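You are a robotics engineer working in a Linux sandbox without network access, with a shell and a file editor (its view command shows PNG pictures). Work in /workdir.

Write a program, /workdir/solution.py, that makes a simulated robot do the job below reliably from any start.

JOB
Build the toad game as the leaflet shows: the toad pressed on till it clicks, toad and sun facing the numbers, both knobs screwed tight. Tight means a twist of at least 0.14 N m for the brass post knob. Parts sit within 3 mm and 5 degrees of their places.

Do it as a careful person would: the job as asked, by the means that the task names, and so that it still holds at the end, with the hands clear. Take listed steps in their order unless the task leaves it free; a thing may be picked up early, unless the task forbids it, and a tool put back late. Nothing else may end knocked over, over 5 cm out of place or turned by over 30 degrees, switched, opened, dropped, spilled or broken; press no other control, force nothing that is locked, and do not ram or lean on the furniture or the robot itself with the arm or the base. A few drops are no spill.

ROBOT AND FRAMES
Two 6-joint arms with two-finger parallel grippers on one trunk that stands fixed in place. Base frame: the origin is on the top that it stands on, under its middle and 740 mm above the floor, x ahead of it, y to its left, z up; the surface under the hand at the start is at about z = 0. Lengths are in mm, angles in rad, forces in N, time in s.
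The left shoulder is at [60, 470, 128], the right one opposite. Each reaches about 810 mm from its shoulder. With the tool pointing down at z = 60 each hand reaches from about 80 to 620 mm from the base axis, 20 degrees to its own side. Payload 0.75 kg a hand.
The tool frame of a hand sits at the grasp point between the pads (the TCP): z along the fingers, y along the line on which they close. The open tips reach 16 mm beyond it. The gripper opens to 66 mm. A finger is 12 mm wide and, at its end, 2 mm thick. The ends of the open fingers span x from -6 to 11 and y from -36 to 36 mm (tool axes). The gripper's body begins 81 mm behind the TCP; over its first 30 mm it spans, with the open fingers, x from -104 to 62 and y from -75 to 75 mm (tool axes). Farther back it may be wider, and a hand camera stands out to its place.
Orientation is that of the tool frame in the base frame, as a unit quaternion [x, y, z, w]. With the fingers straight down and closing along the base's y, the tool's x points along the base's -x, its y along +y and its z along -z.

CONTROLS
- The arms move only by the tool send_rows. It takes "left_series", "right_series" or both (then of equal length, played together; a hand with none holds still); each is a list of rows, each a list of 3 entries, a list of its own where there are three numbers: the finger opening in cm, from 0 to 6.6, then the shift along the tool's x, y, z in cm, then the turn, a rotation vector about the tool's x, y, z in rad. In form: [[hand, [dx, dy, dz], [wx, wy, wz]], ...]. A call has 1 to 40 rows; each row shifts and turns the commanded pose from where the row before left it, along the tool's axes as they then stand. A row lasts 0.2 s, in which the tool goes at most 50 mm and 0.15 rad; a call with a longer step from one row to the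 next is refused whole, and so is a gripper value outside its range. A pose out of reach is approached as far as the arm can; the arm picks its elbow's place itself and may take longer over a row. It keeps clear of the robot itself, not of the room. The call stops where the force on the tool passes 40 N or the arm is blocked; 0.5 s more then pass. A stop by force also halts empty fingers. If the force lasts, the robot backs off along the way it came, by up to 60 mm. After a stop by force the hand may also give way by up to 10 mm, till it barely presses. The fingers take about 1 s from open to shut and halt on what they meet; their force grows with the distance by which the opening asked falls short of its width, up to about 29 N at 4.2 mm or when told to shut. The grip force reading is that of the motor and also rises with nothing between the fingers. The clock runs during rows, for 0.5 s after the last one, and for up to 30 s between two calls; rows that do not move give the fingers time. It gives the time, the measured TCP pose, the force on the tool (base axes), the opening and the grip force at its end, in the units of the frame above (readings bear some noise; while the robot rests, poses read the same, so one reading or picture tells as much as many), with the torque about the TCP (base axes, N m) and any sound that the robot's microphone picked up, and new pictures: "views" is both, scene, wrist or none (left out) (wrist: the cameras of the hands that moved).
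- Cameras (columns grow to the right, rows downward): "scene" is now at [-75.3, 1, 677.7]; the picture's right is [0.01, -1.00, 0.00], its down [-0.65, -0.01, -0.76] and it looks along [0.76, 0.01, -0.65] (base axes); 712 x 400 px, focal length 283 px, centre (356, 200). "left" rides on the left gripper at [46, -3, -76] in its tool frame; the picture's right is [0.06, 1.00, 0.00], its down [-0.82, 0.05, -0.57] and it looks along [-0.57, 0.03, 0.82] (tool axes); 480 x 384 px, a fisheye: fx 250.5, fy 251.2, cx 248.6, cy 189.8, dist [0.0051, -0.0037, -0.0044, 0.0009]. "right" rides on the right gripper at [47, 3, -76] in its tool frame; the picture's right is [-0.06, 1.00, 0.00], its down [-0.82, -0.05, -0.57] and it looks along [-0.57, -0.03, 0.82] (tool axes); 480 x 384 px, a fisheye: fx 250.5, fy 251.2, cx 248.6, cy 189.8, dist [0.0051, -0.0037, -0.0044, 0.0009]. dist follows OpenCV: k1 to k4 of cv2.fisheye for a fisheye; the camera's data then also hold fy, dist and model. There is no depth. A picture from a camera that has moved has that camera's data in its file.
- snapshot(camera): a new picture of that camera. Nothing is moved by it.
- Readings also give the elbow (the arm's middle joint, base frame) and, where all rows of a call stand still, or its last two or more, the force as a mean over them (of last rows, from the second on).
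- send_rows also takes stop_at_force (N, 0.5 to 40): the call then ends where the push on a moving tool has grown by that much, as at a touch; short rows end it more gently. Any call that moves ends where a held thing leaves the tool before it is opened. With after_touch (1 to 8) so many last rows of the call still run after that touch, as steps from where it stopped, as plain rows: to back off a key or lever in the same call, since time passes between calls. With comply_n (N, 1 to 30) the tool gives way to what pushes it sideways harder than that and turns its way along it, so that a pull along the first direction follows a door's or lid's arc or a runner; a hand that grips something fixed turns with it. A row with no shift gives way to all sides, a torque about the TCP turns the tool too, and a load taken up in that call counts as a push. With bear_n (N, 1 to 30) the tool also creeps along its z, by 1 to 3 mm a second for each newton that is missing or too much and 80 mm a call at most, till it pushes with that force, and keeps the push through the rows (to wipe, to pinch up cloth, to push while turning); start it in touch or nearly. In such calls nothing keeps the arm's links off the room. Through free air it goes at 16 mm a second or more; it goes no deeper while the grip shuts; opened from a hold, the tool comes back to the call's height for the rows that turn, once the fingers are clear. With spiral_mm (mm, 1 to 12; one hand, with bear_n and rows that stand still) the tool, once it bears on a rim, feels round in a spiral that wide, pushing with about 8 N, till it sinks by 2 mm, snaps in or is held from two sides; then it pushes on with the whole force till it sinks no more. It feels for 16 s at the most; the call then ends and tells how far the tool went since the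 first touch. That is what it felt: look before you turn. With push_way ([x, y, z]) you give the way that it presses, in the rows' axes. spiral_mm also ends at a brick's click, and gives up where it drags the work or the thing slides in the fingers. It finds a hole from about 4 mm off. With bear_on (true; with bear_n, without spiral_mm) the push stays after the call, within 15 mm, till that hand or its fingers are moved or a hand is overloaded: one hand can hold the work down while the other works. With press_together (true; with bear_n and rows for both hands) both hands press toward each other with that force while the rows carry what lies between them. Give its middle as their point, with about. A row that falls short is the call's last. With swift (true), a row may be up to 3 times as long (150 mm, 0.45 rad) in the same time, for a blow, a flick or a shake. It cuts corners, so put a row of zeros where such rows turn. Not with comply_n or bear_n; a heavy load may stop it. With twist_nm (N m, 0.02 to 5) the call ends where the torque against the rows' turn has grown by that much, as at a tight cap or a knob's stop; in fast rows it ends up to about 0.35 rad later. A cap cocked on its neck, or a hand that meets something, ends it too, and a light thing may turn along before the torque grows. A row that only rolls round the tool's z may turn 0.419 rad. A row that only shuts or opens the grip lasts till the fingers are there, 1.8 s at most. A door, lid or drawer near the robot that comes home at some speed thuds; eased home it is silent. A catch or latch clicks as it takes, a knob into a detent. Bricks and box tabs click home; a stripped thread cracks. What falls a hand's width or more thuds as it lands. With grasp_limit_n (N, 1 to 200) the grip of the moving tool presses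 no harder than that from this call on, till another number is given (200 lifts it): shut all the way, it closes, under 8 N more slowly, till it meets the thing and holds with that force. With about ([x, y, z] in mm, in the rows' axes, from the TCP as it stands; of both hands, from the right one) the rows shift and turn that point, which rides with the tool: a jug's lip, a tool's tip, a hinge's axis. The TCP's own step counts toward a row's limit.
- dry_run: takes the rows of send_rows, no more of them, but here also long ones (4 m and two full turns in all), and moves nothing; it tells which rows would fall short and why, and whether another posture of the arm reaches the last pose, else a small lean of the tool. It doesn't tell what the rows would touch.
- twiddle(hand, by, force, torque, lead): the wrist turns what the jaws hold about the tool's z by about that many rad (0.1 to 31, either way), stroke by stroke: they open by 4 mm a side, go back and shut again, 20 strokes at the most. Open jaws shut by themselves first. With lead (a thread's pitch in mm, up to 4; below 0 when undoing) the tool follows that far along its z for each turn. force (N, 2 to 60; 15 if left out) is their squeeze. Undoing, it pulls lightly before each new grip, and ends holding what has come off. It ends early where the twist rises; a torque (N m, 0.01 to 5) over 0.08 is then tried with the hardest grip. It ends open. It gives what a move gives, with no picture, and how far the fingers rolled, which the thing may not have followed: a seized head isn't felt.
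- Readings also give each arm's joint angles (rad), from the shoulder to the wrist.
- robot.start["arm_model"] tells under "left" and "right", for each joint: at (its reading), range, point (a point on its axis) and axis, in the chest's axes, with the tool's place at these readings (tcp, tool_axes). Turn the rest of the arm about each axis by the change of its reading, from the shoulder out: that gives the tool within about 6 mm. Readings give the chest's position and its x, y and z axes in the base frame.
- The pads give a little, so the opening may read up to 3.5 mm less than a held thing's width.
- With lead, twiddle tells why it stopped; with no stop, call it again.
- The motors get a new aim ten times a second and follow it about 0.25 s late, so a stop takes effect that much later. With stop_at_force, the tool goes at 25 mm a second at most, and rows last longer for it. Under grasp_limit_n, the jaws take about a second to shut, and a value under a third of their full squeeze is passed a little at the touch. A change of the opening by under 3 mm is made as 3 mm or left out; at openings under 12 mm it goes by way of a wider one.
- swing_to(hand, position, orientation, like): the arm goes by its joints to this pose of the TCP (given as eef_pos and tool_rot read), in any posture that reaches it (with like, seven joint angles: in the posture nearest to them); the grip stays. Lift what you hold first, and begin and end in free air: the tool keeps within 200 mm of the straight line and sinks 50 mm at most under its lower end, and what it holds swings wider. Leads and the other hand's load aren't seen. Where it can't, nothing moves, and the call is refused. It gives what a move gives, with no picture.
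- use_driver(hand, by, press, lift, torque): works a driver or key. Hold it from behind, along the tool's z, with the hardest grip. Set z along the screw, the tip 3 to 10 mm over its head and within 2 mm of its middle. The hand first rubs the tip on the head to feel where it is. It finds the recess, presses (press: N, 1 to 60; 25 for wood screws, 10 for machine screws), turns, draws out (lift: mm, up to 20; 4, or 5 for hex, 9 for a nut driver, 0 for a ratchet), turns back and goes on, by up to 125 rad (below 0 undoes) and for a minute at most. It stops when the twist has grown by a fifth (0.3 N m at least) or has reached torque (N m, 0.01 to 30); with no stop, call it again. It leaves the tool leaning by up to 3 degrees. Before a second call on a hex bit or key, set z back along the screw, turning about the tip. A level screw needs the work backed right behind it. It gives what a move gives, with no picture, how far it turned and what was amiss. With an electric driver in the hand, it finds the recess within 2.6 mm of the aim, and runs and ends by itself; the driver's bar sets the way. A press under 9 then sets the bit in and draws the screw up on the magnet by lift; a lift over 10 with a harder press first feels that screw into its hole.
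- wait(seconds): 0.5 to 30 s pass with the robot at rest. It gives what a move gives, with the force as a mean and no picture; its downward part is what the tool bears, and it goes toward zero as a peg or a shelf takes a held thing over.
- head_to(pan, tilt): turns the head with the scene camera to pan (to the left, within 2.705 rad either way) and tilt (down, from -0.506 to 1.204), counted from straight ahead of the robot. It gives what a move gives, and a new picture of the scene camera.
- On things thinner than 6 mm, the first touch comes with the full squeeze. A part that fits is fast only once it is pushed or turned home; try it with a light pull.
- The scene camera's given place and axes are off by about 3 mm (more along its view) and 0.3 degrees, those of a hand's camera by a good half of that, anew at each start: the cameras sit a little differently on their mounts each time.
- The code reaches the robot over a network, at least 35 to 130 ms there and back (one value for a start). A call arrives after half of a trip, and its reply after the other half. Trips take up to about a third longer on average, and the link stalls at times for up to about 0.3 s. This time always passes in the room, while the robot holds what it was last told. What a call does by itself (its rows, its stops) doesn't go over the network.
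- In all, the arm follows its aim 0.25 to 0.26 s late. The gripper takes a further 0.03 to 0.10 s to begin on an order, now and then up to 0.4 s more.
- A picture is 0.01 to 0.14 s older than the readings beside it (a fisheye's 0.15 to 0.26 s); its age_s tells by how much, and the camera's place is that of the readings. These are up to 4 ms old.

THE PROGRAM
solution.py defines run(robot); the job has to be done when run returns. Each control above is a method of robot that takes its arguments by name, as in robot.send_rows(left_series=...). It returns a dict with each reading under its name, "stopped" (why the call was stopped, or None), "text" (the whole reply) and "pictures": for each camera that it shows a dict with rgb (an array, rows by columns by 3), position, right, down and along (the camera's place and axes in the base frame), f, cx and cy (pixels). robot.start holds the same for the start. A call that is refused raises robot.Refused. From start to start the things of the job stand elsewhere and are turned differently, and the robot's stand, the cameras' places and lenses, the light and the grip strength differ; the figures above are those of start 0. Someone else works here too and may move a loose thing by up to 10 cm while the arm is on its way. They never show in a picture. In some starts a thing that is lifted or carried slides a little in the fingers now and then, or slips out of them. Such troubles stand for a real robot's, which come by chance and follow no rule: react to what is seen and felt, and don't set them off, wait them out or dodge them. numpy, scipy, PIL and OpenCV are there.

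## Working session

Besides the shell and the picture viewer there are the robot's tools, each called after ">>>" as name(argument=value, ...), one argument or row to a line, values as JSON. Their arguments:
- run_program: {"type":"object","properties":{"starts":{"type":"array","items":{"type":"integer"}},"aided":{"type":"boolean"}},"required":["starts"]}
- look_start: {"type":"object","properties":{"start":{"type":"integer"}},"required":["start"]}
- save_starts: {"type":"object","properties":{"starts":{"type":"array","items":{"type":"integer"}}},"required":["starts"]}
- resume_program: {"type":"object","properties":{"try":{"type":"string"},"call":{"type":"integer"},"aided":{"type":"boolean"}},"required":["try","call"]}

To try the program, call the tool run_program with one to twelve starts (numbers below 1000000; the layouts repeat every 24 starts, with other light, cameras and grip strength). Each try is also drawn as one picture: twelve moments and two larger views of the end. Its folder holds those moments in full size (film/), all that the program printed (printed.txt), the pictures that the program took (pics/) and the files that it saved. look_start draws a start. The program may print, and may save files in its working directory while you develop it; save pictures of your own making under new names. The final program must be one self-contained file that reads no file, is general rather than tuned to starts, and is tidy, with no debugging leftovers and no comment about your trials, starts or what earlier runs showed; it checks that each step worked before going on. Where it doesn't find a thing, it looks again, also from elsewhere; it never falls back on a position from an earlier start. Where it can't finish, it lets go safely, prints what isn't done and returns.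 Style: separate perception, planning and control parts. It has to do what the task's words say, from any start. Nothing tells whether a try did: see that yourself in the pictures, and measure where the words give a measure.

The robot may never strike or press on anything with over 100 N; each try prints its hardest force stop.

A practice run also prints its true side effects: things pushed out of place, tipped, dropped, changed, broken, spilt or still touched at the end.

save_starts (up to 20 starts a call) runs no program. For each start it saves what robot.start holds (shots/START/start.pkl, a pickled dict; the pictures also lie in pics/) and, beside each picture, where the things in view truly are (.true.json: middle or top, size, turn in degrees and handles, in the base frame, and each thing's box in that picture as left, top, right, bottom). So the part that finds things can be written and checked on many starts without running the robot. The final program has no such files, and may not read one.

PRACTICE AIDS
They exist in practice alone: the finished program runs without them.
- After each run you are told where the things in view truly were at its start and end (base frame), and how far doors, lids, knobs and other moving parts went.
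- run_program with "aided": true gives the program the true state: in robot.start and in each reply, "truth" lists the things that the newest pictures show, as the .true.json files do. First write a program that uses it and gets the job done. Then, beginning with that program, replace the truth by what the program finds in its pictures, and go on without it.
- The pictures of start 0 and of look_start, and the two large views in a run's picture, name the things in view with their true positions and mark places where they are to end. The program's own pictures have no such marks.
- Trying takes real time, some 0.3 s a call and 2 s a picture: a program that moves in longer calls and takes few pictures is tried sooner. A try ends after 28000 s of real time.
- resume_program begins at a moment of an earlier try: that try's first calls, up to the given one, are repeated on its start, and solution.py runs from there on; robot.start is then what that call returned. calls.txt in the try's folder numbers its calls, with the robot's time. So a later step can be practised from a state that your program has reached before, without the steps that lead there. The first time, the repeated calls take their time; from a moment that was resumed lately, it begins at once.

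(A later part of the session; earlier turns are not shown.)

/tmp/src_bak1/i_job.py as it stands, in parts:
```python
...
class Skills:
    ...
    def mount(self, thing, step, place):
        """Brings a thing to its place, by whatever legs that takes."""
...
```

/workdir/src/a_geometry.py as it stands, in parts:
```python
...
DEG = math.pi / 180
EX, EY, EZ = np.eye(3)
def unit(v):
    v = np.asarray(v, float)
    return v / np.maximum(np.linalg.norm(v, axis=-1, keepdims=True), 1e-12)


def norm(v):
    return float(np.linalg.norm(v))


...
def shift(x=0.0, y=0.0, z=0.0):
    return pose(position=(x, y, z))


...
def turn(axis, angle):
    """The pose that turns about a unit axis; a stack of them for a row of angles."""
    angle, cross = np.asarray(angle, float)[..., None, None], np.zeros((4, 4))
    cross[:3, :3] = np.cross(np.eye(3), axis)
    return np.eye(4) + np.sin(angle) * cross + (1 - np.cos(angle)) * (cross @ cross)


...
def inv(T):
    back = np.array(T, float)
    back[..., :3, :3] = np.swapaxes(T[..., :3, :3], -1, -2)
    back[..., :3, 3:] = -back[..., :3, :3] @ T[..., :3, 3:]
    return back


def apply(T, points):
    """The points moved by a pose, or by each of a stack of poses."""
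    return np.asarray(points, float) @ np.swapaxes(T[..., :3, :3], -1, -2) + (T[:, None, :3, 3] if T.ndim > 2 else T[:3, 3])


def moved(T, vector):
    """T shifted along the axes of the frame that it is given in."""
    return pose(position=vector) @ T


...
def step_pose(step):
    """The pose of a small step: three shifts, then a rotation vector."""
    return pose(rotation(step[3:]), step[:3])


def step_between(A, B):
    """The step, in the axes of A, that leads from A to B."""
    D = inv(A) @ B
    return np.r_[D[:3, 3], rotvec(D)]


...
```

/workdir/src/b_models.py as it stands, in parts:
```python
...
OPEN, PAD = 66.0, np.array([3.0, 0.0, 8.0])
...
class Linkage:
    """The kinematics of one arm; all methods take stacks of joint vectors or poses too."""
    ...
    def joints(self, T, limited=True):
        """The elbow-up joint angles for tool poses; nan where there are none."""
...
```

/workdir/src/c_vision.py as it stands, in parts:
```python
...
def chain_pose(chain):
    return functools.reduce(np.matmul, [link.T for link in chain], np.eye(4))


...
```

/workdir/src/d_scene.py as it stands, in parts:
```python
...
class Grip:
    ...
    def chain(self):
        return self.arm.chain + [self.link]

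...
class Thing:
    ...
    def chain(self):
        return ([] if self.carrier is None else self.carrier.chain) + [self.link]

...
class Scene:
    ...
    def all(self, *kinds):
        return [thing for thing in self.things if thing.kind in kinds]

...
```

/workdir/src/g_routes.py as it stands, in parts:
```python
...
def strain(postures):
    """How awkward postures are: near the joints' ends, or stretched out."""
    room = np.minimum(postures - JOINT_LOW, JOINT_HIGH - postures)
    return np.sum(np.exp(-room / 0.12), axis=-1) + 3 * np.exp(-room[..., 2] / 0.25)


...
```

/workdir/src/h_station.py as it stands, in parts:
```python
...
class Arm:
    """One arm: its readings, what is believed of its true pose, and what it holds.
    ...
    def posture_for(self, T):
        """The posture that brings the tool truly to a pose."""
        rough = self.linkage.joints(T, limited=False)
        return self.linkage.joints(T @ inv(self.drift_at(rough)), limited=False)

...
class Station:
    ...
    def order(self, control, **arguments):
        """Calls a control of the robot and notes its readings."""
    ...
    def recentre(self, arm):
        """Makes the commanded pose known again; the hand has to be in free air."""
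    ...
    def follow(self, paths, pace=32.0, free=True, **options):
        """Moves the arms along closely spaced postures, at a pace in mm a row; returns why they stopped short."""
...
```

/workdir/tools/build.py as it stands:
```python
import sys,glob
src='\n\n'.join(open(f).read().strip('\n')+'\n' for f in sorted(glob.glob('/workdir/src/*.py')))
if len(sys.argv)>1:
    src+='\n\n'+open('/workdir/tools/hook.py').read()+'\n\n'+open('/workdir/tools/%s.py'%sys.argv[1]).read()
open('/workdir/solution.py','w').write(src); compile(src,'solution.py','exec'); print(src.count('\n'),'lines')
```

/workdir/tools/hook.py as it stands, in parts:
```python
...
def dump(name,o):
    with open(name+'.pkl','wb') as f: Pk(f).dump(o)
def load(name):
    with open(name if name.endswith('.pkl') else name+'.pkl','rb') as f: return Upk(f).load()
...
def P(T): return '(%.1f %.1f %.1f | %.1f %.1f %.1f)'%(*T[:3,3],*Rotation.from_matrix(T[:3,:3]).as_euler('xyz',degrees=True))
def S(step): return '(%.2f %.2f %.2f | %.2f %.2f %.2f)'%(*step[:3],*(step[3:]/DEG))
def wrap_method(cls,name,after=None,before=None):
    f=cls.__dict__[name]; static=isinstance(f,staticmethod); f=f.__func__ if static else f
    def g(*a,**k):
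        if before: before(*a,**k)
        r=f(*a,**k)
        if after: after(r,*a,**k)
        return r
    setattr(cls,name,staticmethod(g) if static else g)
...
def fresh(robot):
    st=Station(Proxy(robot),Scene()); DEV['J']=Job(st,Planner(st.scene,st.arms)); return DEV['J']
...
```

View /workdir/view/a.png

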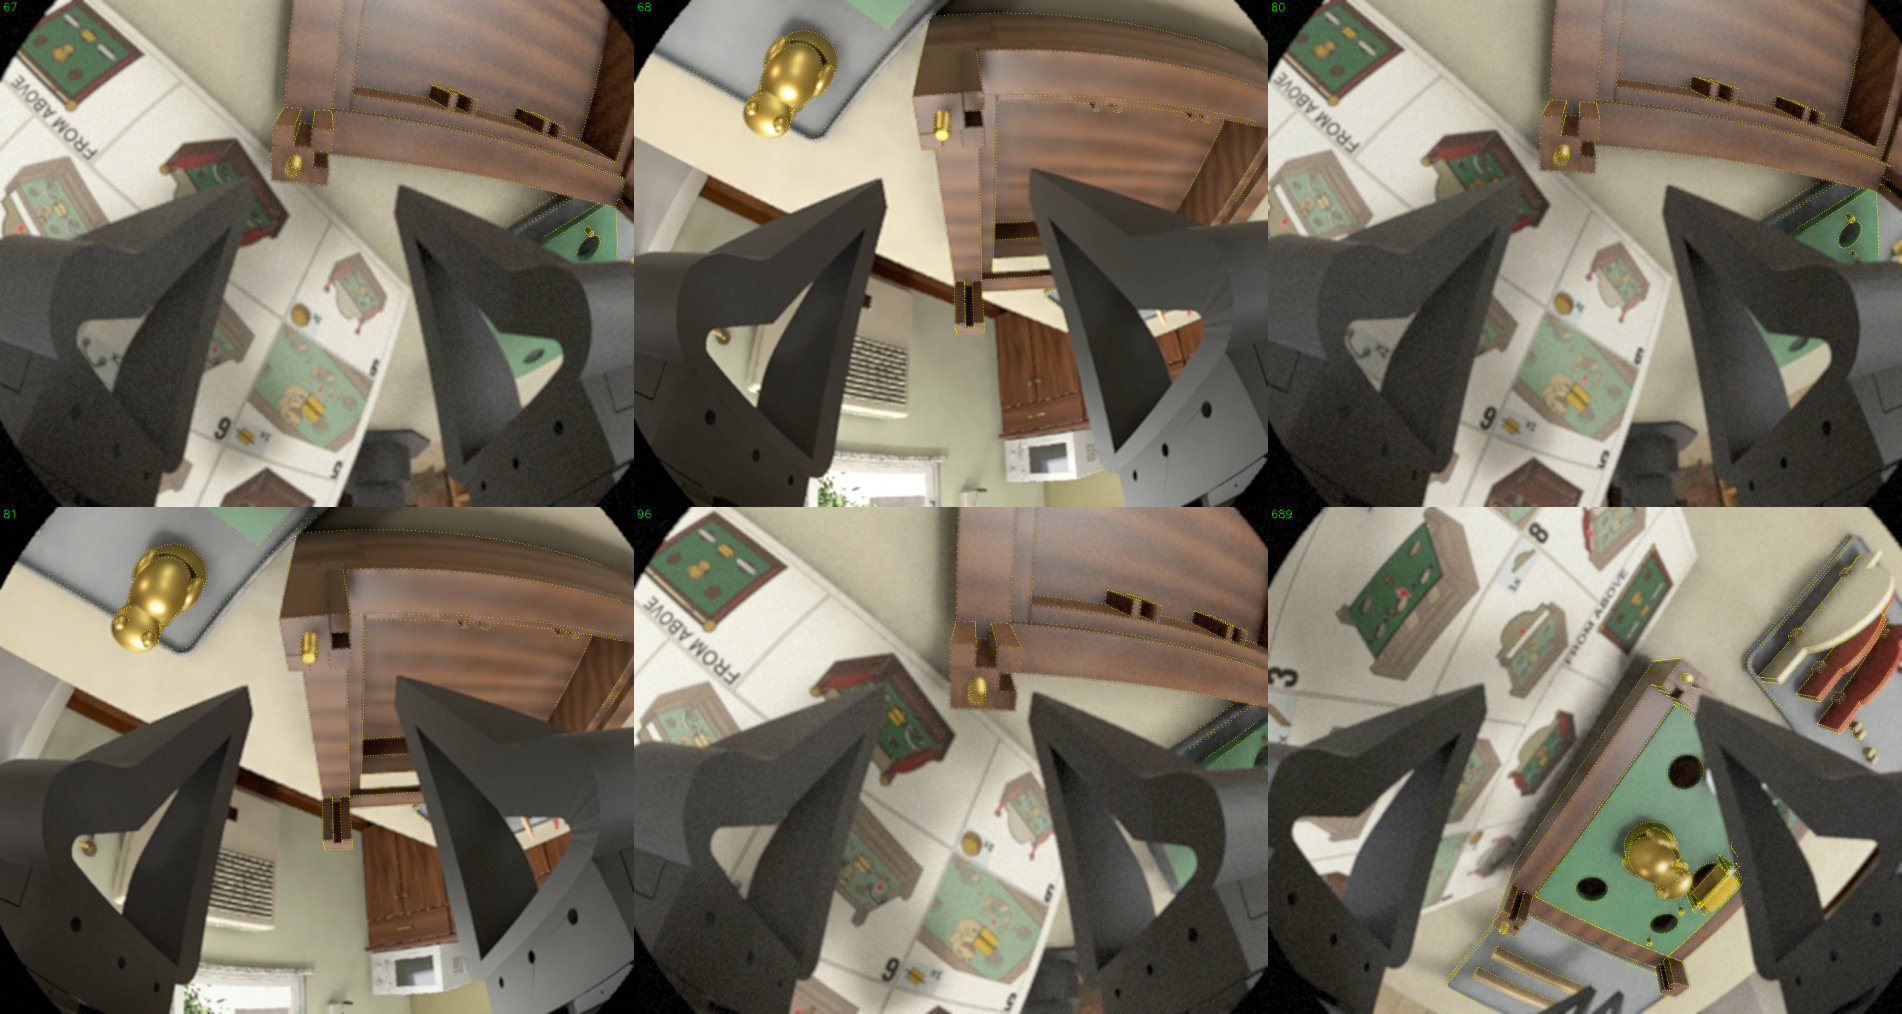

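```bash
cd /workdir; cat > /tmp/t1.py <<'E'
exec(open('/workdir/tools/mv.py').read())
for n in ('067','068','080','081','096','097'):
    v=load('runs/039_start106/v'+n)
    cab=[t for t in v.items if getattr(t,'kind','')=='cabinet'][0]
    tool=chain_pose(v.chain[:-1])
    print(n,'pad in cab',np.round(apply(inv(cab.T)@tool,PAD),1),'drift',S(step_between(np.eye(4),v.chain[-2].T)),'cab',P(cab.T), 'tool',P(tool))
J=load('runs/039_start106/c105')
for a in J.station.arms: print(a.side,np.round(a.offsets*1e3,1),np.round(a.lags*1e3,1),S(step_between(a.nominal_mount,a.mount.T)))
E
python3 /tmp/t1.py; sed -n 1,40p runs/039_start106/log.txt | cut -c1-220; ls runs/039_start106/c*.pkl
```

```text
067 pad in cab [115.4  95.9 151. ] drift (-0.13 -0.35 0.53 | 0.49 0.05 -0.03) cab (502.8 53.6 -0.0 | -0.0 0.0 137.2) tool (350.9 59.4 159.0 | 179.6 0.1 49.5)
068 pad in cab [-117.7   95.3  142.2] drift (-1.63 0.00 0.44 | -0.00 -0.22 -0.14) cab (502.8 53.6 -0.0 | -0.0 0.0 137.2) tool (524.4 -96.3 150.7 | 179.8 20.3 -133.1)
080 pad in cab [112.3 100.6 156.2] drift (-0.25 -0.21 0.40 | 0.43 0.09 -0.05) cab (502.6 53.7 -0.0 | -0.0 0.0 137.1) tool (349.8 54.3 164.2 | 178.0 0.4 48.9)
081 pad in cab [-121.7   98.3  138.3] drift (-1.68 0.00 0.34 | 0.00 -0.21 -0.14) cab (502.6 53.7 -0.0 | -0.0 0.0 137.1) tool (525.1 -101.0 146.8 | 179.9 19.4 -133.0)
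096 pad in cab [ 10.6  84.8 130.8] drift (-0.25 -0.60 0.58 | 0.31 -0.05 -0.05) cab (424.9 59.9 0.0 | -0.0 -0.0 92.0) tool (337.8 65.2 138.7 | -178.3 -0.2 45.4)
097 pad in cab [-165.4  -94.1  141.9] drift (-1.67 -0.21 0.35 | -0.02 -0.22 -0.14) cab (424.8 59.8 0.0 | -0.0 -0.0 92.0) tool (524.7 -102.2 150.4 | 179.9 20.0 -133.2)
left [-11.3  -2.9   0.2   6.4  -6.  -19.6] [[  2.6  41.1   7.8   3.3  24.   23.7]
 [ -3.6   8.6 -14.1  -0.5   2.3  -2.3]] (1.47 -0.61 0.38 | 0.06 0.07 0.04)
right [-14.7  -1.1   3.5  56.2 -34.    5.5] [[ 1.8 29.9 22.4  4.1 -2.1 -1.1]
 [-3.6  3.8  7.8 -0.1 -8.2 -4.2]] (1.08 1.35 0.95 | -0.06 0.05 0.02)
[0 0 0] ===== g ()
[0 0 0] CHECKPOINT
[41 110 135] search toad True (601.0 -148.9 5.0 | 0.0 0.0 87.5) [0.82 0.85]
[41 110 136] search wheel True (601.1 -272.9 4.8 | -3.1 1.3 -179.6) [0.84 0.87]
[41 110 137] search knob True (567.3 -401.8 0.1 | -7.8 -0.7 0.2) [0.9  0.87]
[41 110 138] search knob True (620.3 -399.9 4.4 | -7.8 -4.6 0.0) [0.89 0.87]
[45 127 162] search bridge True (682.6 349.4 -0.1 | 0.9 5.3 -23.8) [0.81 0.94]
[45 127 169] search bridge True (646.6 264.4 5.0 | 0.0 0.0 -96.3) [0.72 0.89]
[45 127 169]   true cabinet [471.0, 37.0, 59.0] 177.0 0 [0.0, 117.0] believed (475.0 40.3 0.0 | -0.0 0.0 176.1) [475.  40.  58.]
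[45 127 169]   true deck [446.0, -231.0, 40.0] 88.0 0 [23.0, 57.0] believed (452.9 -227.3 23.0 | -0.0 0.0 88.2) [ 453. -227.   40.]
[45 127 169]   true deck tray [496.0, -233.0, 12.0] 88.0 0 [0.0, 23.0] believed (500.1 -228.6 -0.0 | 0.0 0.0 88.3) [ 500. -229.   11.]
[45 127 169]   true board tray [534.0, 332.0, 10.0] 84.0 0 [0.0, 19.0] believed (537.5 337.5 -0.0 | 0.0 0.0 83.8) [538. 337.   9.]
[45 127 169]   true sun board [413.0, 345.0, 58.0] 84.0 0 [5.0, 111.0] believed (416.1 349.7 5.0 | 0.0 -0.0 84.2) [416. 350.  58.]
[45 127 169]   true side board [458.0, 340.0, 32.0] 84.0 0 [5.0, 59.0] believed (461.7 345.0 5.0 | 0.0 0.0 83.9) [462. 345.  32.]
[45 127 169]   true side board [504.0, 335.0, 32.0] 84.0 0 [5.0, 59.0] believed (507.7 340.4 5.0 | 0.0 0.0 84.0) [508. 340.  32.]
[45 127 169]   true divider [550.0, 330.0, 28.0] 84.0 0 [5.0, 51.0] believed (554.1 335.9 5.0 | 0.0 0.0 84.3) [554. 336.  28.]
[45 127 169]   true divider [595.0, 325.0, 28.0] 84.0 0 [5.0, 51.0] believed (600.3 330.3 5.0 | 0.0 0.0 84.0) [600. 330.  28.]
[45 127 169]   true toad [598.0, -154.0, 34.0] 88.0 0 [5.0, 62.0] believed (601.0 -148.9 5.0 | 0.0 0.0 87.5) [ 604. -149.   33.]
[45 127 169]   true wheel [594.0, -278.0, 16.0] -179.0 0 [5.0, 27.0] believed (601.1 -272.9 4.8 | -3.1 1.3 -179.6) [ 601. -273.   16.]
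[45 127 169]   true knob [560.0, -404.0, 9.0] 16.0 0 [0.0, 19.0] believed (567.3 -401.8 0.1 | -7.8 -0.7 0.2) [ 567. -401.    9.]
[45 127 169]   true knob [613.0, -404.0, 9.0] 81.0 0 [0.0, 19.0] believed (620.3 -399.9 4.4 | -7.8 -4.6 0.0) [ 620. -399.   14.]
[45 127 169]   true bridge [678.0, 342.0, 22.0] -24.0 6 [0.0, 43.0] believed (682.6 349.4 -0.1 | 0.9 5.3 -23.8) [684. 348.  18.]
[45 127 169]   true bridge [641.0, 259.0, 23.0] 84.0 0 [5.0, 42.0] believed (646.6 264.4 5.0 | 0.0 0.0 -96.3) [647. 264.  23.]
[45 127 169] ===== set_cabinet ()
[45 127 169] CHECKPOINT
[46 127 181] table [('cabinet', 0.94), ('deck tray', 0.96), ('leaflet', 0.84), ('board tray', 0.95)]
[46 127 182] pull 15 (490.0 54.4 0.0 | 0.0 0.0 129.7) goal (430.0 54.4 0.0 | 0.0 0.0 90.0) crowd 28 ['(122.0 -95.0 94.0 | -180.0 0.0 -90.0)', '(122.0 100.1 94.3 | 180.0 35.0 90.0)']
[56 166 203] fingers 0 [23.8, 23.8]
[61 175 221] find_near cabinet True (500.9 56.2 0.0 | 0.0 0.0 136.7) [0.9  0.67]
[61 175 222] pull 19 (430.0 54.4 0.0 | 0.0 0.0 90.0) goal (430.0 54.4 0.0 | 0.0 0.0 90.0) crowd 6 ['(122.0 101.0 94.0 | -180.0 0.0 -90.0)', '(-122.0 97.9 94.5 | 180.0 20.0 90.0)']
[71 195 240] fingers 0 [5.2, 23.8]
[75 200 246] find_near cabinet True (502.5 53.6 -0.0 | -0.0 0.0 137.2) [0.88 0.77]
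[75 200 247] pull 20 (430.0 54.4 0.0 | 0.0 0.0 90.0) goal (430.0 54.4 0.0 | 0.0 0.0 90.0) crowd 2 ['(122.0 101.0 94.0 | -180.0 0.0 -90.0)', '(-122.0 97.9 94.5 | 180.0 20.0 90.0)']
[83 209 256] REPLY send_rows stopped in row 7 (left hand): the force on the tool passed its limit at 41 N (the readings are from after the stop); the commanded pose is now the measured one | ["left joints allow a turn ab
[83 209 256] PRINT Trouble: a hand met the cabinet.
[91 217 263] table [('cabinet', 0.88), ('deck tray', 0.94), ('leaflet', 0.83), ('board tray', 0.94)]
[91 217 263] pull 20 (430.0 54.4 0.0 | 0.0 0.0 90.0) goal (430.0 54.4 0.0 | 0.0 0.0 90.0) crowd 2 ['(122.0 101.0 94.0 | -180.0 0.0 -90.0)', '(-122.0 97.9 94.5 | 180.0 20.0 90.0)']
[100 226 273] fingers 0 [23.8, 23.8]
[105 235 289] find_near cabinet True (425.0 59.9 0.0 | 0.0 0.0 92.0) [0.93 0.68]
[105 235 289] ===== build_in divider
runs/039_start106/c0.pkl
runs/039_start106/c105.pkl
runs/039_start106/c176.pkl
runs/039_start106/c233.pkl
runs/039_start106/c309.pkl
runs/039_start106/c354.pkl
runs/039_start106/c419.pkl
runs/039_start106/c45.pkl
runs/039_start106/c502.pkl
runs/039_start106/c559.pkl
runs/039_start106/c689.pkl
```

```bash
cd /workdir; cat > /tmp/t2.py <<'E'
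exec(open('/workdir/tools/mv.py').read())
import re
for run in ('039_start106','039_start100','037_start115'):
    for f in sorted(glob.glob(f'runs/{run}/c*.pkl'),key=lambda f:int(re.findall(r'c(\d+).pkl',f)[0]))[1::2]:
        J=load(f); print(f[5:].ljust(24),*[str(np.round(a.lags*1e3).astype(int).ravel()).ljust(52) for a in J.station.arms])
E
python3 /tmp/t2.py; sed -n 1,400p tools/sim.py | head -120
```

```text
039_start106/c45.pkl     [ 0 26 14  4  5  2  0  8  4  1  0 -1]                [ 5 27  8  3  6  4 -2 10  0 -6  1 -2]               
039_start106/c176.pkl    [ 1 40 10  2  3  7 -2  8 -2 -1 -1 -5]                [ 2 30 18  4  3  1 -4  5  6 -1 -8 -4]               
039_start106/c309.pkl    [  6  26  20   2   7  11   0   4   1  -5 -10   3]    [  8  44  13  -6   6   8   1  13  -2 -12  -1   2]   
039_start106/c419.pkl    [ 6 31 19  4  6  7 -1  8 -2 -1 -8  1]                [ 4 32 25  7 -2  5  0  9  5 -2 -6  5]               
039_start106/c559.pkl    [ 2 31 18  3  2  4 -1  4  8 -1 -4 -1]                [ 6 32 19 -3 -2  1  3  5  7 -7 -6  1]               
039_start100/c46.pkl     [ 4 33 13  4  0  7 -1  7  1 -5 -1  0]                [-1 27 20  4  8  3 -3  4 -3 -7 -2 -7]               
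039_start100/c146.pkl    [ 4 39 13  0  9  2 -4  8 -3 -3 -2 -2]                [ 2 35 13  3  3 -3 -4  6  3 -6 -1 -7]               
039_start100/c272.pkl    [ 7 29 15  8  3  3  1  8  1 -9 -6 -4]                [ 0 41 17  7  2 -3 -6  9  7 -1  1 -5]               
039_start100/c382.pkl    [ 2 32 19  2  9  0  1  5 -4 -4 -7 -3]                [ 1 32 25  7  7 -5 -3  3  1  1 -2 -4]               
039_start100/c506.pkl    [ 0 45  5  0  9  0 -5 13 -9 -5  1 -6]                [ 2 32 17  1 13 -3 -3  2  1 -5  1  4]               
039_start100/c628.pkl    [  4  39   7  -6  14   6  -3  13 -15 -12   0  -6]    [  0  33  15   2  16  -3  -6   3   2  -4   2 -10]   
037_start115/c48.pkl     [ 1 25 23 -2  2  5 -1  1  7 -6 -9  4]                [ 3 35  5  3 10  3 -5  6 -5 -5 -1 -5]               
037_start115/c145.pkl    [ 1 40 20  2  2  6 -6  1  4 -3 -9  3]                [ -1  20  17   1   8  -4  -3   1   6  -6  -3 -11]   
037_start115/c301.pkl    [ 0 29 23  0  3  2 -7  5  4 -3 -9 -7]                [ 1 30 24  1  3  0 -1  1 12 -5 -3 -5]               
037_start115/c413.pkl    [ 2 25 21  3  0  1 -7  2  6 -7 -9 -2]                [ 5 29 24  5  0  7 -1 -3 11 -4 -2 -5]               
037_start115/c508.pkl    [-1 39 15  1 -2  8 -4  4  6 -6 -6 -1]                [ 4 37 15  0 -1  3 -1  8  5 -9 -6 -6]               
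037_start115/c736.pkl    [  2  29  33  -2  -1  -1  -4   0  13  -7 -16  -4]    [ 5 36 18 -3  3 -1 -3  5 -3 -9 -5 -3]               
037_start115/c861.pkl    [  0  29  33   4  -6  -4  -7   2  13  -2 -14 -13]    [ 5 30 15  3  1  5 -2  5  5 -1 -3 -3]               
037_start115/c1150.pkl   [ -2  28  23   3   1   3  -3   2   2 -11 -10   4]    [ 3 28 17  1  1  1 -2  8  2 -4 -8 -6]               
# kinematic stand-in for the robot: tests planning and control flow without vision
exec(open('/workdir/tools/mv.py').read())
class Kin:
    class Refused(Exception): pass
    def __init__(s,n):
        s.start=pickle.load(open(f'/workdir/shots/{n}/start.pkl','rb')); s.sides=('left','right'); s.t=0; s.n=0; s.pics=0
        s.L={h:Linkage(np.add(s.start['chest position'],s.start['arm_model'][h]['point'][1])) for h in s.sides}
        s.cmd={h:tool_of(s.start,h) for h in s.sides}; s.q={h:s.L[h].joints(s.cmd[h],False) for h in s.sides}; s.w={h:66.0 for h in s.sides}; s.width={h:23.8 for h in s.sides}; s.twist=0; s.turns=0
    def go(s,h):
        q=s.L[h].joints(s.cmd[h],False)+Arm.SAG; s.q[h]=np.clip(s.q[h],q-Arm.FRICTION,q+Arm.FRICTION)
        if np.any(s.q[h]<JOINT_LOW-0.12) or np.any(s.q[h]>JOINT_HIGH+0.12): s.bad.add('%s %s'%(h,np.round(s.q[h],1)))
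    bad=set()
    def reply(s,text='',stopped=None):
        r=dict(text=text,stopped=stopped,t=s.t); s.n+=1
        for h in s.sides:
            T=s.L[h].tool(s.q[h]); r.update({h+'_eef_pos':T[:3,3],h+'_tool_rot':Rotation.from_matrix(T[:3,:3]).as_quat(),h+'_grip_width':s.w[h],h+'_force':[0,0,0],h+'_ft_torque':-s.twist*T[:3,2]})
        return r
    def wait(s,seconds): s.t+=seconds; return s.reply()
    def head_to(s,**k): return s.reply()
    def swing_to(s,hand,position,orientation,like): s.cmd[hand]=pose(Rotation.from_quat(orientation).as_matrix(),position); s.go(hand); s.t+=1; return s.reply()
    def send_rows(s,left_series=None,right_series=None,**k):
        for h,rows in zip(s.sides,(left_series,right_series)):
            for w,d,r in rows or ():
                assert norm(d)<=5 and norm(r)<=(0.15 if norm(d)+norm(r[:2])>0 else 0.419) and 0<=w<=6.6,(w,d,r)
                s.cmd[h]=s.cmd[h]@step_pose(np.r_[np.multiply(d,10),r]); s.go(h); s.w[h]=10*w if w else s.width[h]
        s.t+=0.5+0.2*len(left_series or right_series); stop=None
        if 'twist_nm' in k:
            s.turns+=1
            if s.turns%10 in (9,0): stop='twist'; s.twist=0.3
        return s.reply('heard: snap' if 'bear_n' in k else '',stop)
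def world(n):
    R=Kin(n); st=Station(R,Scene()); J=Job(st,Planner(st.scene,st.arms)); DEV['J']=J; R.bad=set()
    J.scene.things=[Thing(k,T) for k,T,tilt in layout(n)]
    for t in J.scene.things:
        if t.kind not in FURNITURE+('leaflet',):
            o=[u for u in J.scene.all('board tray','deck tray') if np.all(np.abs(apply(inv(u.T),t.middle)[:2])<(127,147))]
            if o: t.pass_to(o[0],SETTLED)
    J.parts=J.scene.all(*[s.kind for s in STEPS]); J.site=J.planner.work_site()
    for s in STEPS: J.open_places[s.kind]=J.open_places[s.kind][:len(J.scene.all(s.kind))]
    return J,R
def _look(s,arm=None):
    s.robot.pics+=1; s.robot.t+=1; arm=arm or s.arms[0]
    return View(arm.picture,arm.chain+[arm.mount],[t.as_now() for t in s.scene.things],arm.blind(),arm.free)
Station.look=_look; Scene.refine=lambda *a,**k:[]; Scene.evidence=staticmethod(lambda *a:(0.9,0.9)); Scene.locate=lambda *a,**k:(0.9,0.9); Scene.find_near=lambda *a:True
wrap_method(Fitter,'take',before=lambda s,th,hold:s.station.robot.width.update({hold.arm.side:hold.grasp.width}))
wrap_method(Fastener,'stroke',lambda r,s,arm,k,spot,gently:k.put(spot.T@shift(z=1)))
wrap_method(Fitter,'check_seat',before=lambda s,th,spot:th.put(spot.T))
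OUT=[]
def note(x): OUT.append(x); V and builtins.print('   ',x,flush=True)
V=False; G['print']=lambda *a:note('!!'+' '.join(map(str,a)))
wrap_method(Planner,'next_pull',lambda r,s,goal:note('pull%d/c%.0f'%(len(r[0]),s.crowding(r[0]).max())))
wrap_method(Fitter,'take',before=lambda s,th,hold:note('%s:%s%s'%(th.kind[:4],hold.arm.side[0].upper(),'h' if th.held else '')+(' '+G2(hold.grasp)+P(th.T) if V else '')))
wrap_method(Fitter,'observe',lambda r,s,*a,**k:len(r)<3 and note('views%d'%len(r)))
wrap_method(Fastener,'screw',lambda r,s,k,spot:0)
wrap_method(Planner,'roll_room',lambda r,s,arm,*a:min(r[0]+r[1],9)<4 and note('room%.1f'%(r[0]+r[1])))
Job.ATTEMPTS=2
def whole(n,only=None):
    J,R=world(n); OUT.clear(); t0=time.time()
    try:
        J.persist(J.set_cabinet)
        for step in STEPS if only is None else ():
            J.take_step(step)
        J.clear_hands()
    except Trouble as e: note('STOP')
    builtins.print(n,np.round(J.site[:2,3]),' '.join(OUT),'| calls',R.n+R.pics,'pics',R.pics,'t %.0f cpu %.0f'%(R.t,time.time()-t0),list(R.bad)[:3] or '',flush=True)
    return J
if __name__=='__main__':
    V='v' in sys.argv
    for n in [int(a) for a in sys.argv[1:] if a.isdigit()]: whole(n,'drag' if 'drag' in sys.argv else None)
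```

```bash
cd /workdir; cat > /tmp/t3.py <<'E'
exec(open('/workdir/tools/mv.py').read())
import re
for run in ('039_start106','039_start100','037_start115','037_start97'):
    last=None
    for f in sorted(glob.glob(f'runs/{run}/v*.pkl'),key=lambda f:int(re.findall(r'v(\d+).pkl',f)[0])):
        n=int(re.findall(r'v(\d+).pkl',f)[0])
        if run=='039_start100' and n>700: break
        v=load(f)
        for t in v.items:
            if getattr(t,'held',False) and t.kind in ('divider','side board','sun board','deck','bridge'):
                H=t.in_hand; y=H[:3,1]*np.sign(H[1,1]); key=(t.kind,t.carrier.arm.side)
                if key!=last or n-ln>14: print('\n',run[4:],n,*key,end=': ')
                last=key; ln=n
                off=apply(inv(H),PAD)[1]*np.sign(H[1,1])
                if n%3==0: print('(%.1f %.1f|%.1f)'%(y[2]/DEG,-y[0]/DEG,-off),end='')
E
python3 /tmp/t3.py | cut -c1-260
```

```text
 start106 106 divider left: (0.2 -0.0|-0.2)(0.1 -0.2|-0.3)(-1.0 -0.2|-0.1)(-1.0 -0.1|-0.1)(-0.6 -0.2|-0.2)(0.1 -0.2|-0.0)(1.1 0.2|-0.4)(1.1 0.4|-0.7)
 start106 234 deck right: (0.1 -0.1|30.0)(0.1 -0.3|30.3)(0.1 -0.2|30.3)(0.2 -0.2|30.3)(0.2 -0.1|30.3)(-0.2 -0.2|-0.7)(-0.2 -0.1|-0.7)
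 start106 503 bridge left: (-9.8 -5.4|0.7)(-9.9 -5.2|0.8)(-10.4 -5.4|0.7)(-10.2 -5.1|0.7)(2.7 -0.2|-45.1)
 start106 569 bridge left: (0.4 0.3|-0.1)(-0.0 -0.5|-0.4)(-0.9 -0.6|-0.5)(-0.9 -0.6|-0.4)(-3.0 57.2|-304.1)(3.2 -1.2|155.7)
 start100 90 divider left: (0.1 -0.6|-0.0)(-0.3 -0.1|1.1)(-0.3 -0.1|1.1)(-0.3 -0.2|1.1)(0.3 -0.1|-0.0)(-0.9 0.2|1.2)(-0.9 0.2|1.2)(-0.9 0.1|1.2)(-0.6 0.0|1.1)(0.2 -57.3|-35.4)
 start100 203 deck right: (0.0 0.0|30.1)(0.1 0.1|30.1)(0.1 0.2|30.0)(0.0 0.2|30.1)
 start100 466 bridge left: (-12.2 1.3|2.1)(40.7 -40.3|2.5)
 start100 539 bridge right: (0.1 -0.9|-0.2)(0.4 -0.6|-0.2)(0.5 -0.4|-0.2)
 start100 573 sun board left: (-0.1 -0.2|-0.0)(-0.7 -0.2|0.4)(-0.3 -0.2|0.7)(-0.2 -0.1|0.8)(0.2 0.2|100.5)
 start100 629 side board left: (-0.2 -0.1|1.0)(-0.0 -0.3|0.7)(-3.5 0.3|1.3)(-3.3 0.2|1.3)(-3.8 -0.0|1.3)(-3.7 -0.0|1.4)(-3.5 0.1|1.4)(-3.3 0.1|1.4)
 start115 85 divider left: (0.1 0.1|0.9)(0.2 0.1|-0.9)(0.2 0.1|-0.9)(-0.1 57.3|-40.5)
 start115 180 divider right: (-0.7 -0.4|-0.1)
 start115 213 divider right: (-0.6 -0.2|-0.0)
 start115 245 deck right: (0.3 0.1|29.8)
 start115 289 deck right: (0.1 0.3|-0.3)
 start115 463 bridge left: (-14.8 -3.2|2.7)(-14.8 -3.0|2.7)(-0.5 1.5|-43.4)(-16.3 -8.0|2.2)
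 start115 562 bridge right: (0.5 -1.4|0.3)(-0.3 -1.1|0.3)
 start115 604 sun board left: 
 start115 624 sun board left: (-0.8 -0.3|-0.0)(-0.3 0.1|0.8)(-0.5 -0.0|0.9)(-1.1 -0.1|0.9)(-1.1 -0.1|0.9)(-0.4 0.1|0.9)(-0.4 0.1|0.9)(-0.0 0.5|101.0)
 start115 741 side board left: (-0.4 -0.2|1.0)(0.3 0.2|1.2)
 start115 761 side board left: (0.8 0.2|-1.5)
 start115 835 side board right: (-0.6 -0.5|-0.5)(-0.6 57.3|120.2)(-0.9 57.3|120.2)
 start97 94 divider left: (1.4 0.7|-0.2)
 start97 119 divider left: (1.8 1.0|-0.4)(1.2 0.6|-0.1)
 start97 185 divider right: (-0.3 0.0|0.2)(-2.4 -57.2|-36.5)
 start97 241 deck right: (0.1 0.2|30.1)(0.3 0.2|30.1)
 start97 314 deck right: (0.2 0.2|30.0)(0.2 0.2|30.0)
 start97 561 bridge left: (-12.6 -3.5|1.1)(-11.7 -3.9|1.7)
 start97 584 bridge left: (3.1 0.1|-44.4)(-29.7 28.9|-3.3)(-29.1 29.8|-2.2)
 start97 653 bridge right: (0.2 -0.4|-45.8)(0.8 -0.4|-45.7)
 start97 677 sun board left: 
 start97 702 sun board left: (-0.5 -0.2|-0.4)
 start97 721 side board left: 
 start97 746 side board left: (2.9 0.8|0.0)(-0.1 -57.3|121.6)(0.1 -57.3|121.9)(-0.5 0.1|0.1)(-0.7 -0.1|0.1)
 start97 823 side board right: 
 start97 842 side board right: (-0.0 -0.1|-0.2)(-0.7 -57.3|-120.2)(-0.3 57.3|120.1)
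```

```bash
cd /workdir; cat > tools/x_lag.py <<'E'
@guarded
def run(robot):
    J=fresh(robot); st=J.station; rng=np.random.default_rng(1); D=[]
    Arm.learn=lambda s,g:None
    def rec(kind,goals,courses):
        reads=[[a.read.copy() for a in st.arms]]
        for k in range(3):
            st.order('wait',seconds=0.5); reads.append([a.read.copy() for a in st.arms])
        D.append(dict(kind=kind,goals=goals,courses=courses,reads=np.array(reads),forces=[a.force for a in st.arms])); pickle.dump(D,open('lag.pkl','wb'))
    C={}
    wrap_method(Station,'play',before=lambda s,courses,**k:C.update(c=[a.linkage.joints(np.array(courses[a]),False) for a in s.arms]))
    for a in st.arms: st.recentre(a)
    for n in range(12):
        goals=[]
        for a,s in zip(st.arms,(1,-1)):
            while True:
                T=shift(rng.uniform(330,660),s*rng.uniform(170,520),rng.uniform(190,240))@turn(EZ,rng.uniform(-1.8,1.8))@turn(EY,math.pi+rng.uniform(-.6,.6))
                q=a.linkage.joints(T)
                if np.isfinite(q).all() and strain(q)<0.8 and abs(q[3])<1.2 and T[0,3]>330: break
            goals.append(q)
        st.follow({a:np.linspace(a.posture,q,40) for a,q in zip(st.arms,goals)}); rec('long',goals,C['c'])
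        for m in range(8):
            size=(20,4,2,1,6,2,1,3)[m]
            Ts=[moved(a.T,unit(rng.normal(size=3))*size)@step_pose(np.r_[0,0,0,rng.normal(size=3)*size*0.002]) for a in st.arms]
            goals=[a.posture_for(T) for a,T in zip(st.arms,Ts)]
            st.follow({a:np.linspace(a.posture,q,5) for a,q in zip(st.arms,goals)},16.0); rec(size,goals,C['c'])
    print('done')
E
python3 tools/build.py x_lag
```

```text
2818 lines
```

>>> run_program(
  starts=[100],
  aided=true,
)

```text
start 100: the program ran to its end; ended at 514 s after 434 calls; force stops 0; side effects: none; picture: runs/040_start100/film.png
truly, at the start (base frame, mm): toad game cabinet middle [577.0, 58.0, 59.0], turned -85.0 degrees; cream sun board middle [398.0, 355.0, 58.0], turned 90.0 degrees; red side board middle [444.0, 355.0, 32.0], turned 90.0 degrees; red side board middle [490.0, 355.0, 32.0], turned 90.0 degrees; pale divider middle [536.0, 355.0, 28.0], turned 90.0 degrees; pale divider middle [582.0, 355.0, 28.0], turned 90.0 degrees; green deck middle [470.0, -245.0, 40.0], turned 90.0 degrees; yellow paddle wheel middle [616.0, -283.0, 16.0], turned -71.0 degrees; chrome bridge middle [635.0, 295.0, 23.0], turned 90.0 degrees; chrome bridge middle [716.0, 344.0, 7.0], turned 75.0 degrees; brass toad middle [619.0, -163.0, 34.0], turned 90.0 degrees; brass post knob middle [590.0, -345.0, 14.0], turned 90.0 degrees; brass post knob middle [539.0, -396.0, 9.0], turned -7.0 degrees; toad game leaflet middle [195.0, 38.0, 133.0], turned 79.0 degrees; grey parts tray middle [520.0, -245.0, 12.0], turned 90.0 degrees; grey parts tray middle [520.0, 355.0, 10.0], turned 90.0 degrees
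truly, at the end (base frame, mm): toad game cabinet middle [577.0, 58.0, 59.0], turned -85.0 degrees; cream sun board middle [398.0, 355.0, 58.0], turned 90.0 degrees; red side board middle [444.0, 355.0, 32.0], turned 90.0 degrees; red side board middle [490.0, 355.0, 32.0], turned 90.0 degrees; pale divider middle [536.0, 355.0, 28.0], turned 90.0 degrees; pale divider middle [582.0, 355.0, 28.0], turned 90.0 degrees; green deck middle [470.0, -245.0, 40.0], turned 90.0 degrees; yellow paddle wheel middle [616.0, -283.0, 16.0], turned -71.0 degrees; chrome bridge middle [635.0, 295.0, 23.0], turned 90.0 degrees; chrome bridge middle [716.0, 344.0, 7.0], turned 75.0 degrees; brass toad middle [619.0, -163.0, 34.0], turned 90.0 degrees; brass post knob middle [590.0, -345.0, 14.0], turned 90.0 degrees; brass post knob middle [539.0, -396.0, 9.0], turned -7.0 degrees; grey parts tray middle [520.0, 355.0, 10.0], turned 90.0 degrees; grey parts tray middle [520.0, -245.0, 12.0], turned 90.0 degrees; toad game leaflet middle [195.0, 38.0, 133.0], turned 79.0 degrees
done
```

```bash
cd /workdir; cat > /tmp/t4.py <<'E'
exec(open('/workdir/tools/mv.py').read())
np.set_printoptions(precision=1,linewidth=220)
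D=pickle.load(open('runs/040_start100/lag.pkl','rb'))
L=Linkage([60,470,128])
for i,d in enumerate(D[:28]):
    a=0; r=d['reads'][:,a]; prev=D[i-1]['reads'][-1,a] if i else r[0]; c=d['courses'][a]
    f=lambda x:' '.join('%6.1f'%v for v in x*1e3)
    print(str(d['kind']).ljust(4),len(c),'want',f(np.clip(d['goals'][a]-prev,-.099,.099)),'| miss',f(r[-1]-d['goals'][a]),'| late',f(r[-1]-r[0]),'| %.1f %.1f %.1f %.1f'%tuple(norm(L.tool(x)[:3,3]-L.tool(d['goals'][a])[:3,3]) for x in r))
E
python3 /tmp/t4.py
```

```text
long 17 want    2.4    0.5   -0.3   -3.3   -1.5    2.9 | miss   -2.7    2.2   -1.0    3.5    3.2   -0.4 | late   -0.3    2.7   -1.3    0.2    1.7    2.5 | 0.7 0.7 0.9 1.1
20   3 want  -18.6   10.1   41.7  -19.7  -47.0  -29.6 | miss    2.3    0.6    1.5   -3.6    0.2    1.9 | late    0.8   -0.3    3.9   -2.9   -3.5   -1.0 | 0.6 0.5 0.6 0.7
4    2 want   -2.5   17.6  -14.4   -0.8   11.4    1.8 | miss    0.9   -1.5   -2.0   -3.1    1.8   -0.6 | late   -0.3    0.9   -2.6   -1.4    0.5    2.4 | 1.1 1.3 1.3 1.4
2    1 want   -3.2    9.4  -10.8    0.8    7.1   -3.9 | miss   -0.8    1.7   -7.2    6.2    5.0   -5.6 | late   -0.7    1.3   -2.6    0.0    1.5    1.8 | 1.5 1.4 1.4 1.5
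1    1 want    1.2   -1.3   -0.7    0.6    0.4    2.3 | miss    3.1   -3.8   -4.6   -2.1    0.9    0.6 | late    0.5   -3.5   -1.9   -0.1   -0.3   -0.1 | 1.4 2.8 3.1 3.4
6    2 want    8.6  -22.8   35.1  -11.7  -12.4   25.0 | miss    0.1   -2.2    1.7    2.1   -2.1   -1.2 | late    0.2   -1.5    1.5    0.0    0.0    0.2 | 0.5 0.4 0.5 0.6
2    1 want    0.5    3.9   -2.4    0.8   -4.4   -2.8 | miss    1.1    1.2   -4.0    3.1   -1.5    1.9 | late    0.5    0.4   -2.3   -0.1   -0.9    0.3 | 1.1 1.3 1.6 1.7
1    1 want    1.8   -3.6    4.2   -1.3   -1.4    2.0 | miss    0.8    1.5   -2.3   -0.1    0.9    0.8 | late    0.2   -1.1    0.7    0.0    0.5    0.1 | 0.8 0.7 0.7 0.6
3    1 want    9.7    5.1   -5.6   -8.3    3.3    7.7 | miss    0.2    0.3   -2.4   -0.2   -0.5    3.5 | late   -0.7    4.4   -7.1    1.5    4.1    1.2 | 0.5 0.4 0.7 0.9
long 26 want  -99.0  -99.0   99.0   99.0  -99.0  -99.0 | miss    0.2  -11.2   -0.0   -0.0   -0.5   -0.1 | late   -1.7   -0.6    2.1    3.2    0.1   -2.9 | 3.9 3.8 3.8 3.7
20   4 want   -6.7   11.2   22.1  -53.0   10.2   55.5 | miss   -0.9   -1.4    2.2   -6.2    2.2    6.5 | late   -3.4    2.8    1.8    1.1    3.9   -1.9 | 0.9 1.5 1.7 1.9
4    1 want   -1.4   -9.0   14.7    5.0   -1.0   -7.3 | miss    1.2  -14.3    1.9   -2.5   -1.3    2.9 | late   -0.1   -1.8    2.9    0.3   -1.3    1.1 | 4.0 3.9 3.8 3.8
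2    1 want   -5.5   -1.2    0.8   -1.9    3.0   -2.5 | miss   -2.1  -15.6    5.6   -3.4    1.4   -4.1 | late   -1.5   -1.9    3.3   -1.5    0.9   -3.1 | 3.7 3.8 3.9 3.9
1    1 want   -1.2   -1.1    2.7    3.3    1.8   -3.0 | miss   -1.1  -16.1    5.2   -2.5   -0.0    0.3 | late   -1.9   -1.6    2.8    1.4    1.3   -2.2 | 3.7 3.8 3.8 3.9
6    2 want   -7.7    5.7  -21.6    6.3   18.7   -0.3 | miss    2.4   -6.0   -0.9   -6.7   -4.0    2.7 | late   -0.3   -1.1    0.0    0.5   -2.1    1.2 | 1.3 1.5 1.7 1.7
2    1 want    4.1   -1.6   -2.0   -1.7    7.0    5.0 | miss    2.8  -15.2   -3.3   -6.9   -0.3    8.3 | late    0.5   -3.3   -1.5   -1.3   -0.1    1.8 | 3.8 4.6 4.9 5.2
1    1 want   -1.1   -0.8    1.1   -1.3    3.0    4.6 | miss   -1.3  -12.5    1.8   -3.6    2.2    0.1 | late   -0.4   -0.0    0.8   -0.3    1.8    1.8 | 3.5 3.5 3.5 3.5
3    1 want   -6.8    9.9   -4.4    5.9   -0.7   -9.8 | miss    1.8   -2.1   -5.1   -2.6   -1.8    1.2 | late    0.1   -1.0   -0.5    0.8   -4.2   -0.7 | 1.5 1.8 2.1 2.4
long 14 want   99.0   99.0  -99.0  -99.0   16.3   99.0 | miss   -3.9   -0.1   -3.6    3.0    1.3   -5.4 | late   -0.2   -0.0   -1.2   -0.6   -2.0   -2.0 | 1.0 1.2 1.2 1.3
20   3 want    1.3   52.3  -28.4   18.3  -29.7   20.9 | miss   -1.6    1.7   -6.6    3.3    1.1    1.7 | late    0.5    0.5   -3.1    1.9   -0.6    1.8 | 0.9 1.2 1.5 1.8
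4    2 want   14.4  -12.3   19.4  -15.0   -7.3    5.4 | miss   -1.8   -5.4   -0.1   -0.5   -0.9    0.3 | late    0.7   -1.9    3.3   -2.0   -2.3   -0.2 | 2.4 2.3 2.3 2.3
2    1 want   -0.5   -3.2   10.5   -1.6  -10.2    6.1 | miss    0.2  -11.9    4.8   -0.2   -4.4    5.1 | late   -0.5   -1.6    2.8   -0.1   -1.3    0.0 | 3.4 3.2 3.3 3.2
1    1 want    1.4   -1.1    3.9   -0.7   -2.2    0.7 | miss   -0.1   -8.9    0.8   -2.1   -0.8   -1.0 | late    0.5   -0.8    1.2   -0.1   -0.2    0.7 | 3.4 3.4 3.4 3.3
6    2 want    2.0   -5.2    3.9    0.0   24.6   -8.9 | miss    0.9  -13.2    5.5    1.3    1.3   -1.4 | late    1.2   -0.9    1.8   -1.2    5.7    0.5 | 3.4 3.7 3.8 3.9
2    1 want    4.2    5.8   -6.5    2.1    6.8    2.5 | miss   -3.1   -1.5   -3.8    7.7   -0.3   -3.7 | late    0.5    1.1   -2.9    0.1    1.8   -0.2 | 0.8 1.0 1.3 1.4
1    1 want    3.7    1.7   -0.7   -2.4    0.9    4.1 | miss   -0.9   -1.9   -1.8   -0.8   -0.1    2.7 | late    2.3   -0.8    0.8   -3.2   -2.3    5.4 | 1.3 1.4 1.3 1.4
3    1 want   -3.0    9.2   -5.3   -1.3   -2.8    7.3 | miss   -1.5   -1.1   -3.0    2.2   -3.7   -4.5 | late   -1.4    3.2   -4.1    1.1   -0.9    0.4 | 1.2 1.2 1.6 1.8
long 11 want  -99.0   99.0  -99.0   99.0   99.0   99.0 | miss   -1.1    2.8   -8.4    3.4    4.2   -5.7 | late   -0.4    0.8   -4.0   -0.1    3.0   -1.2 | 1.0 1.1 1.3 1.7
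```

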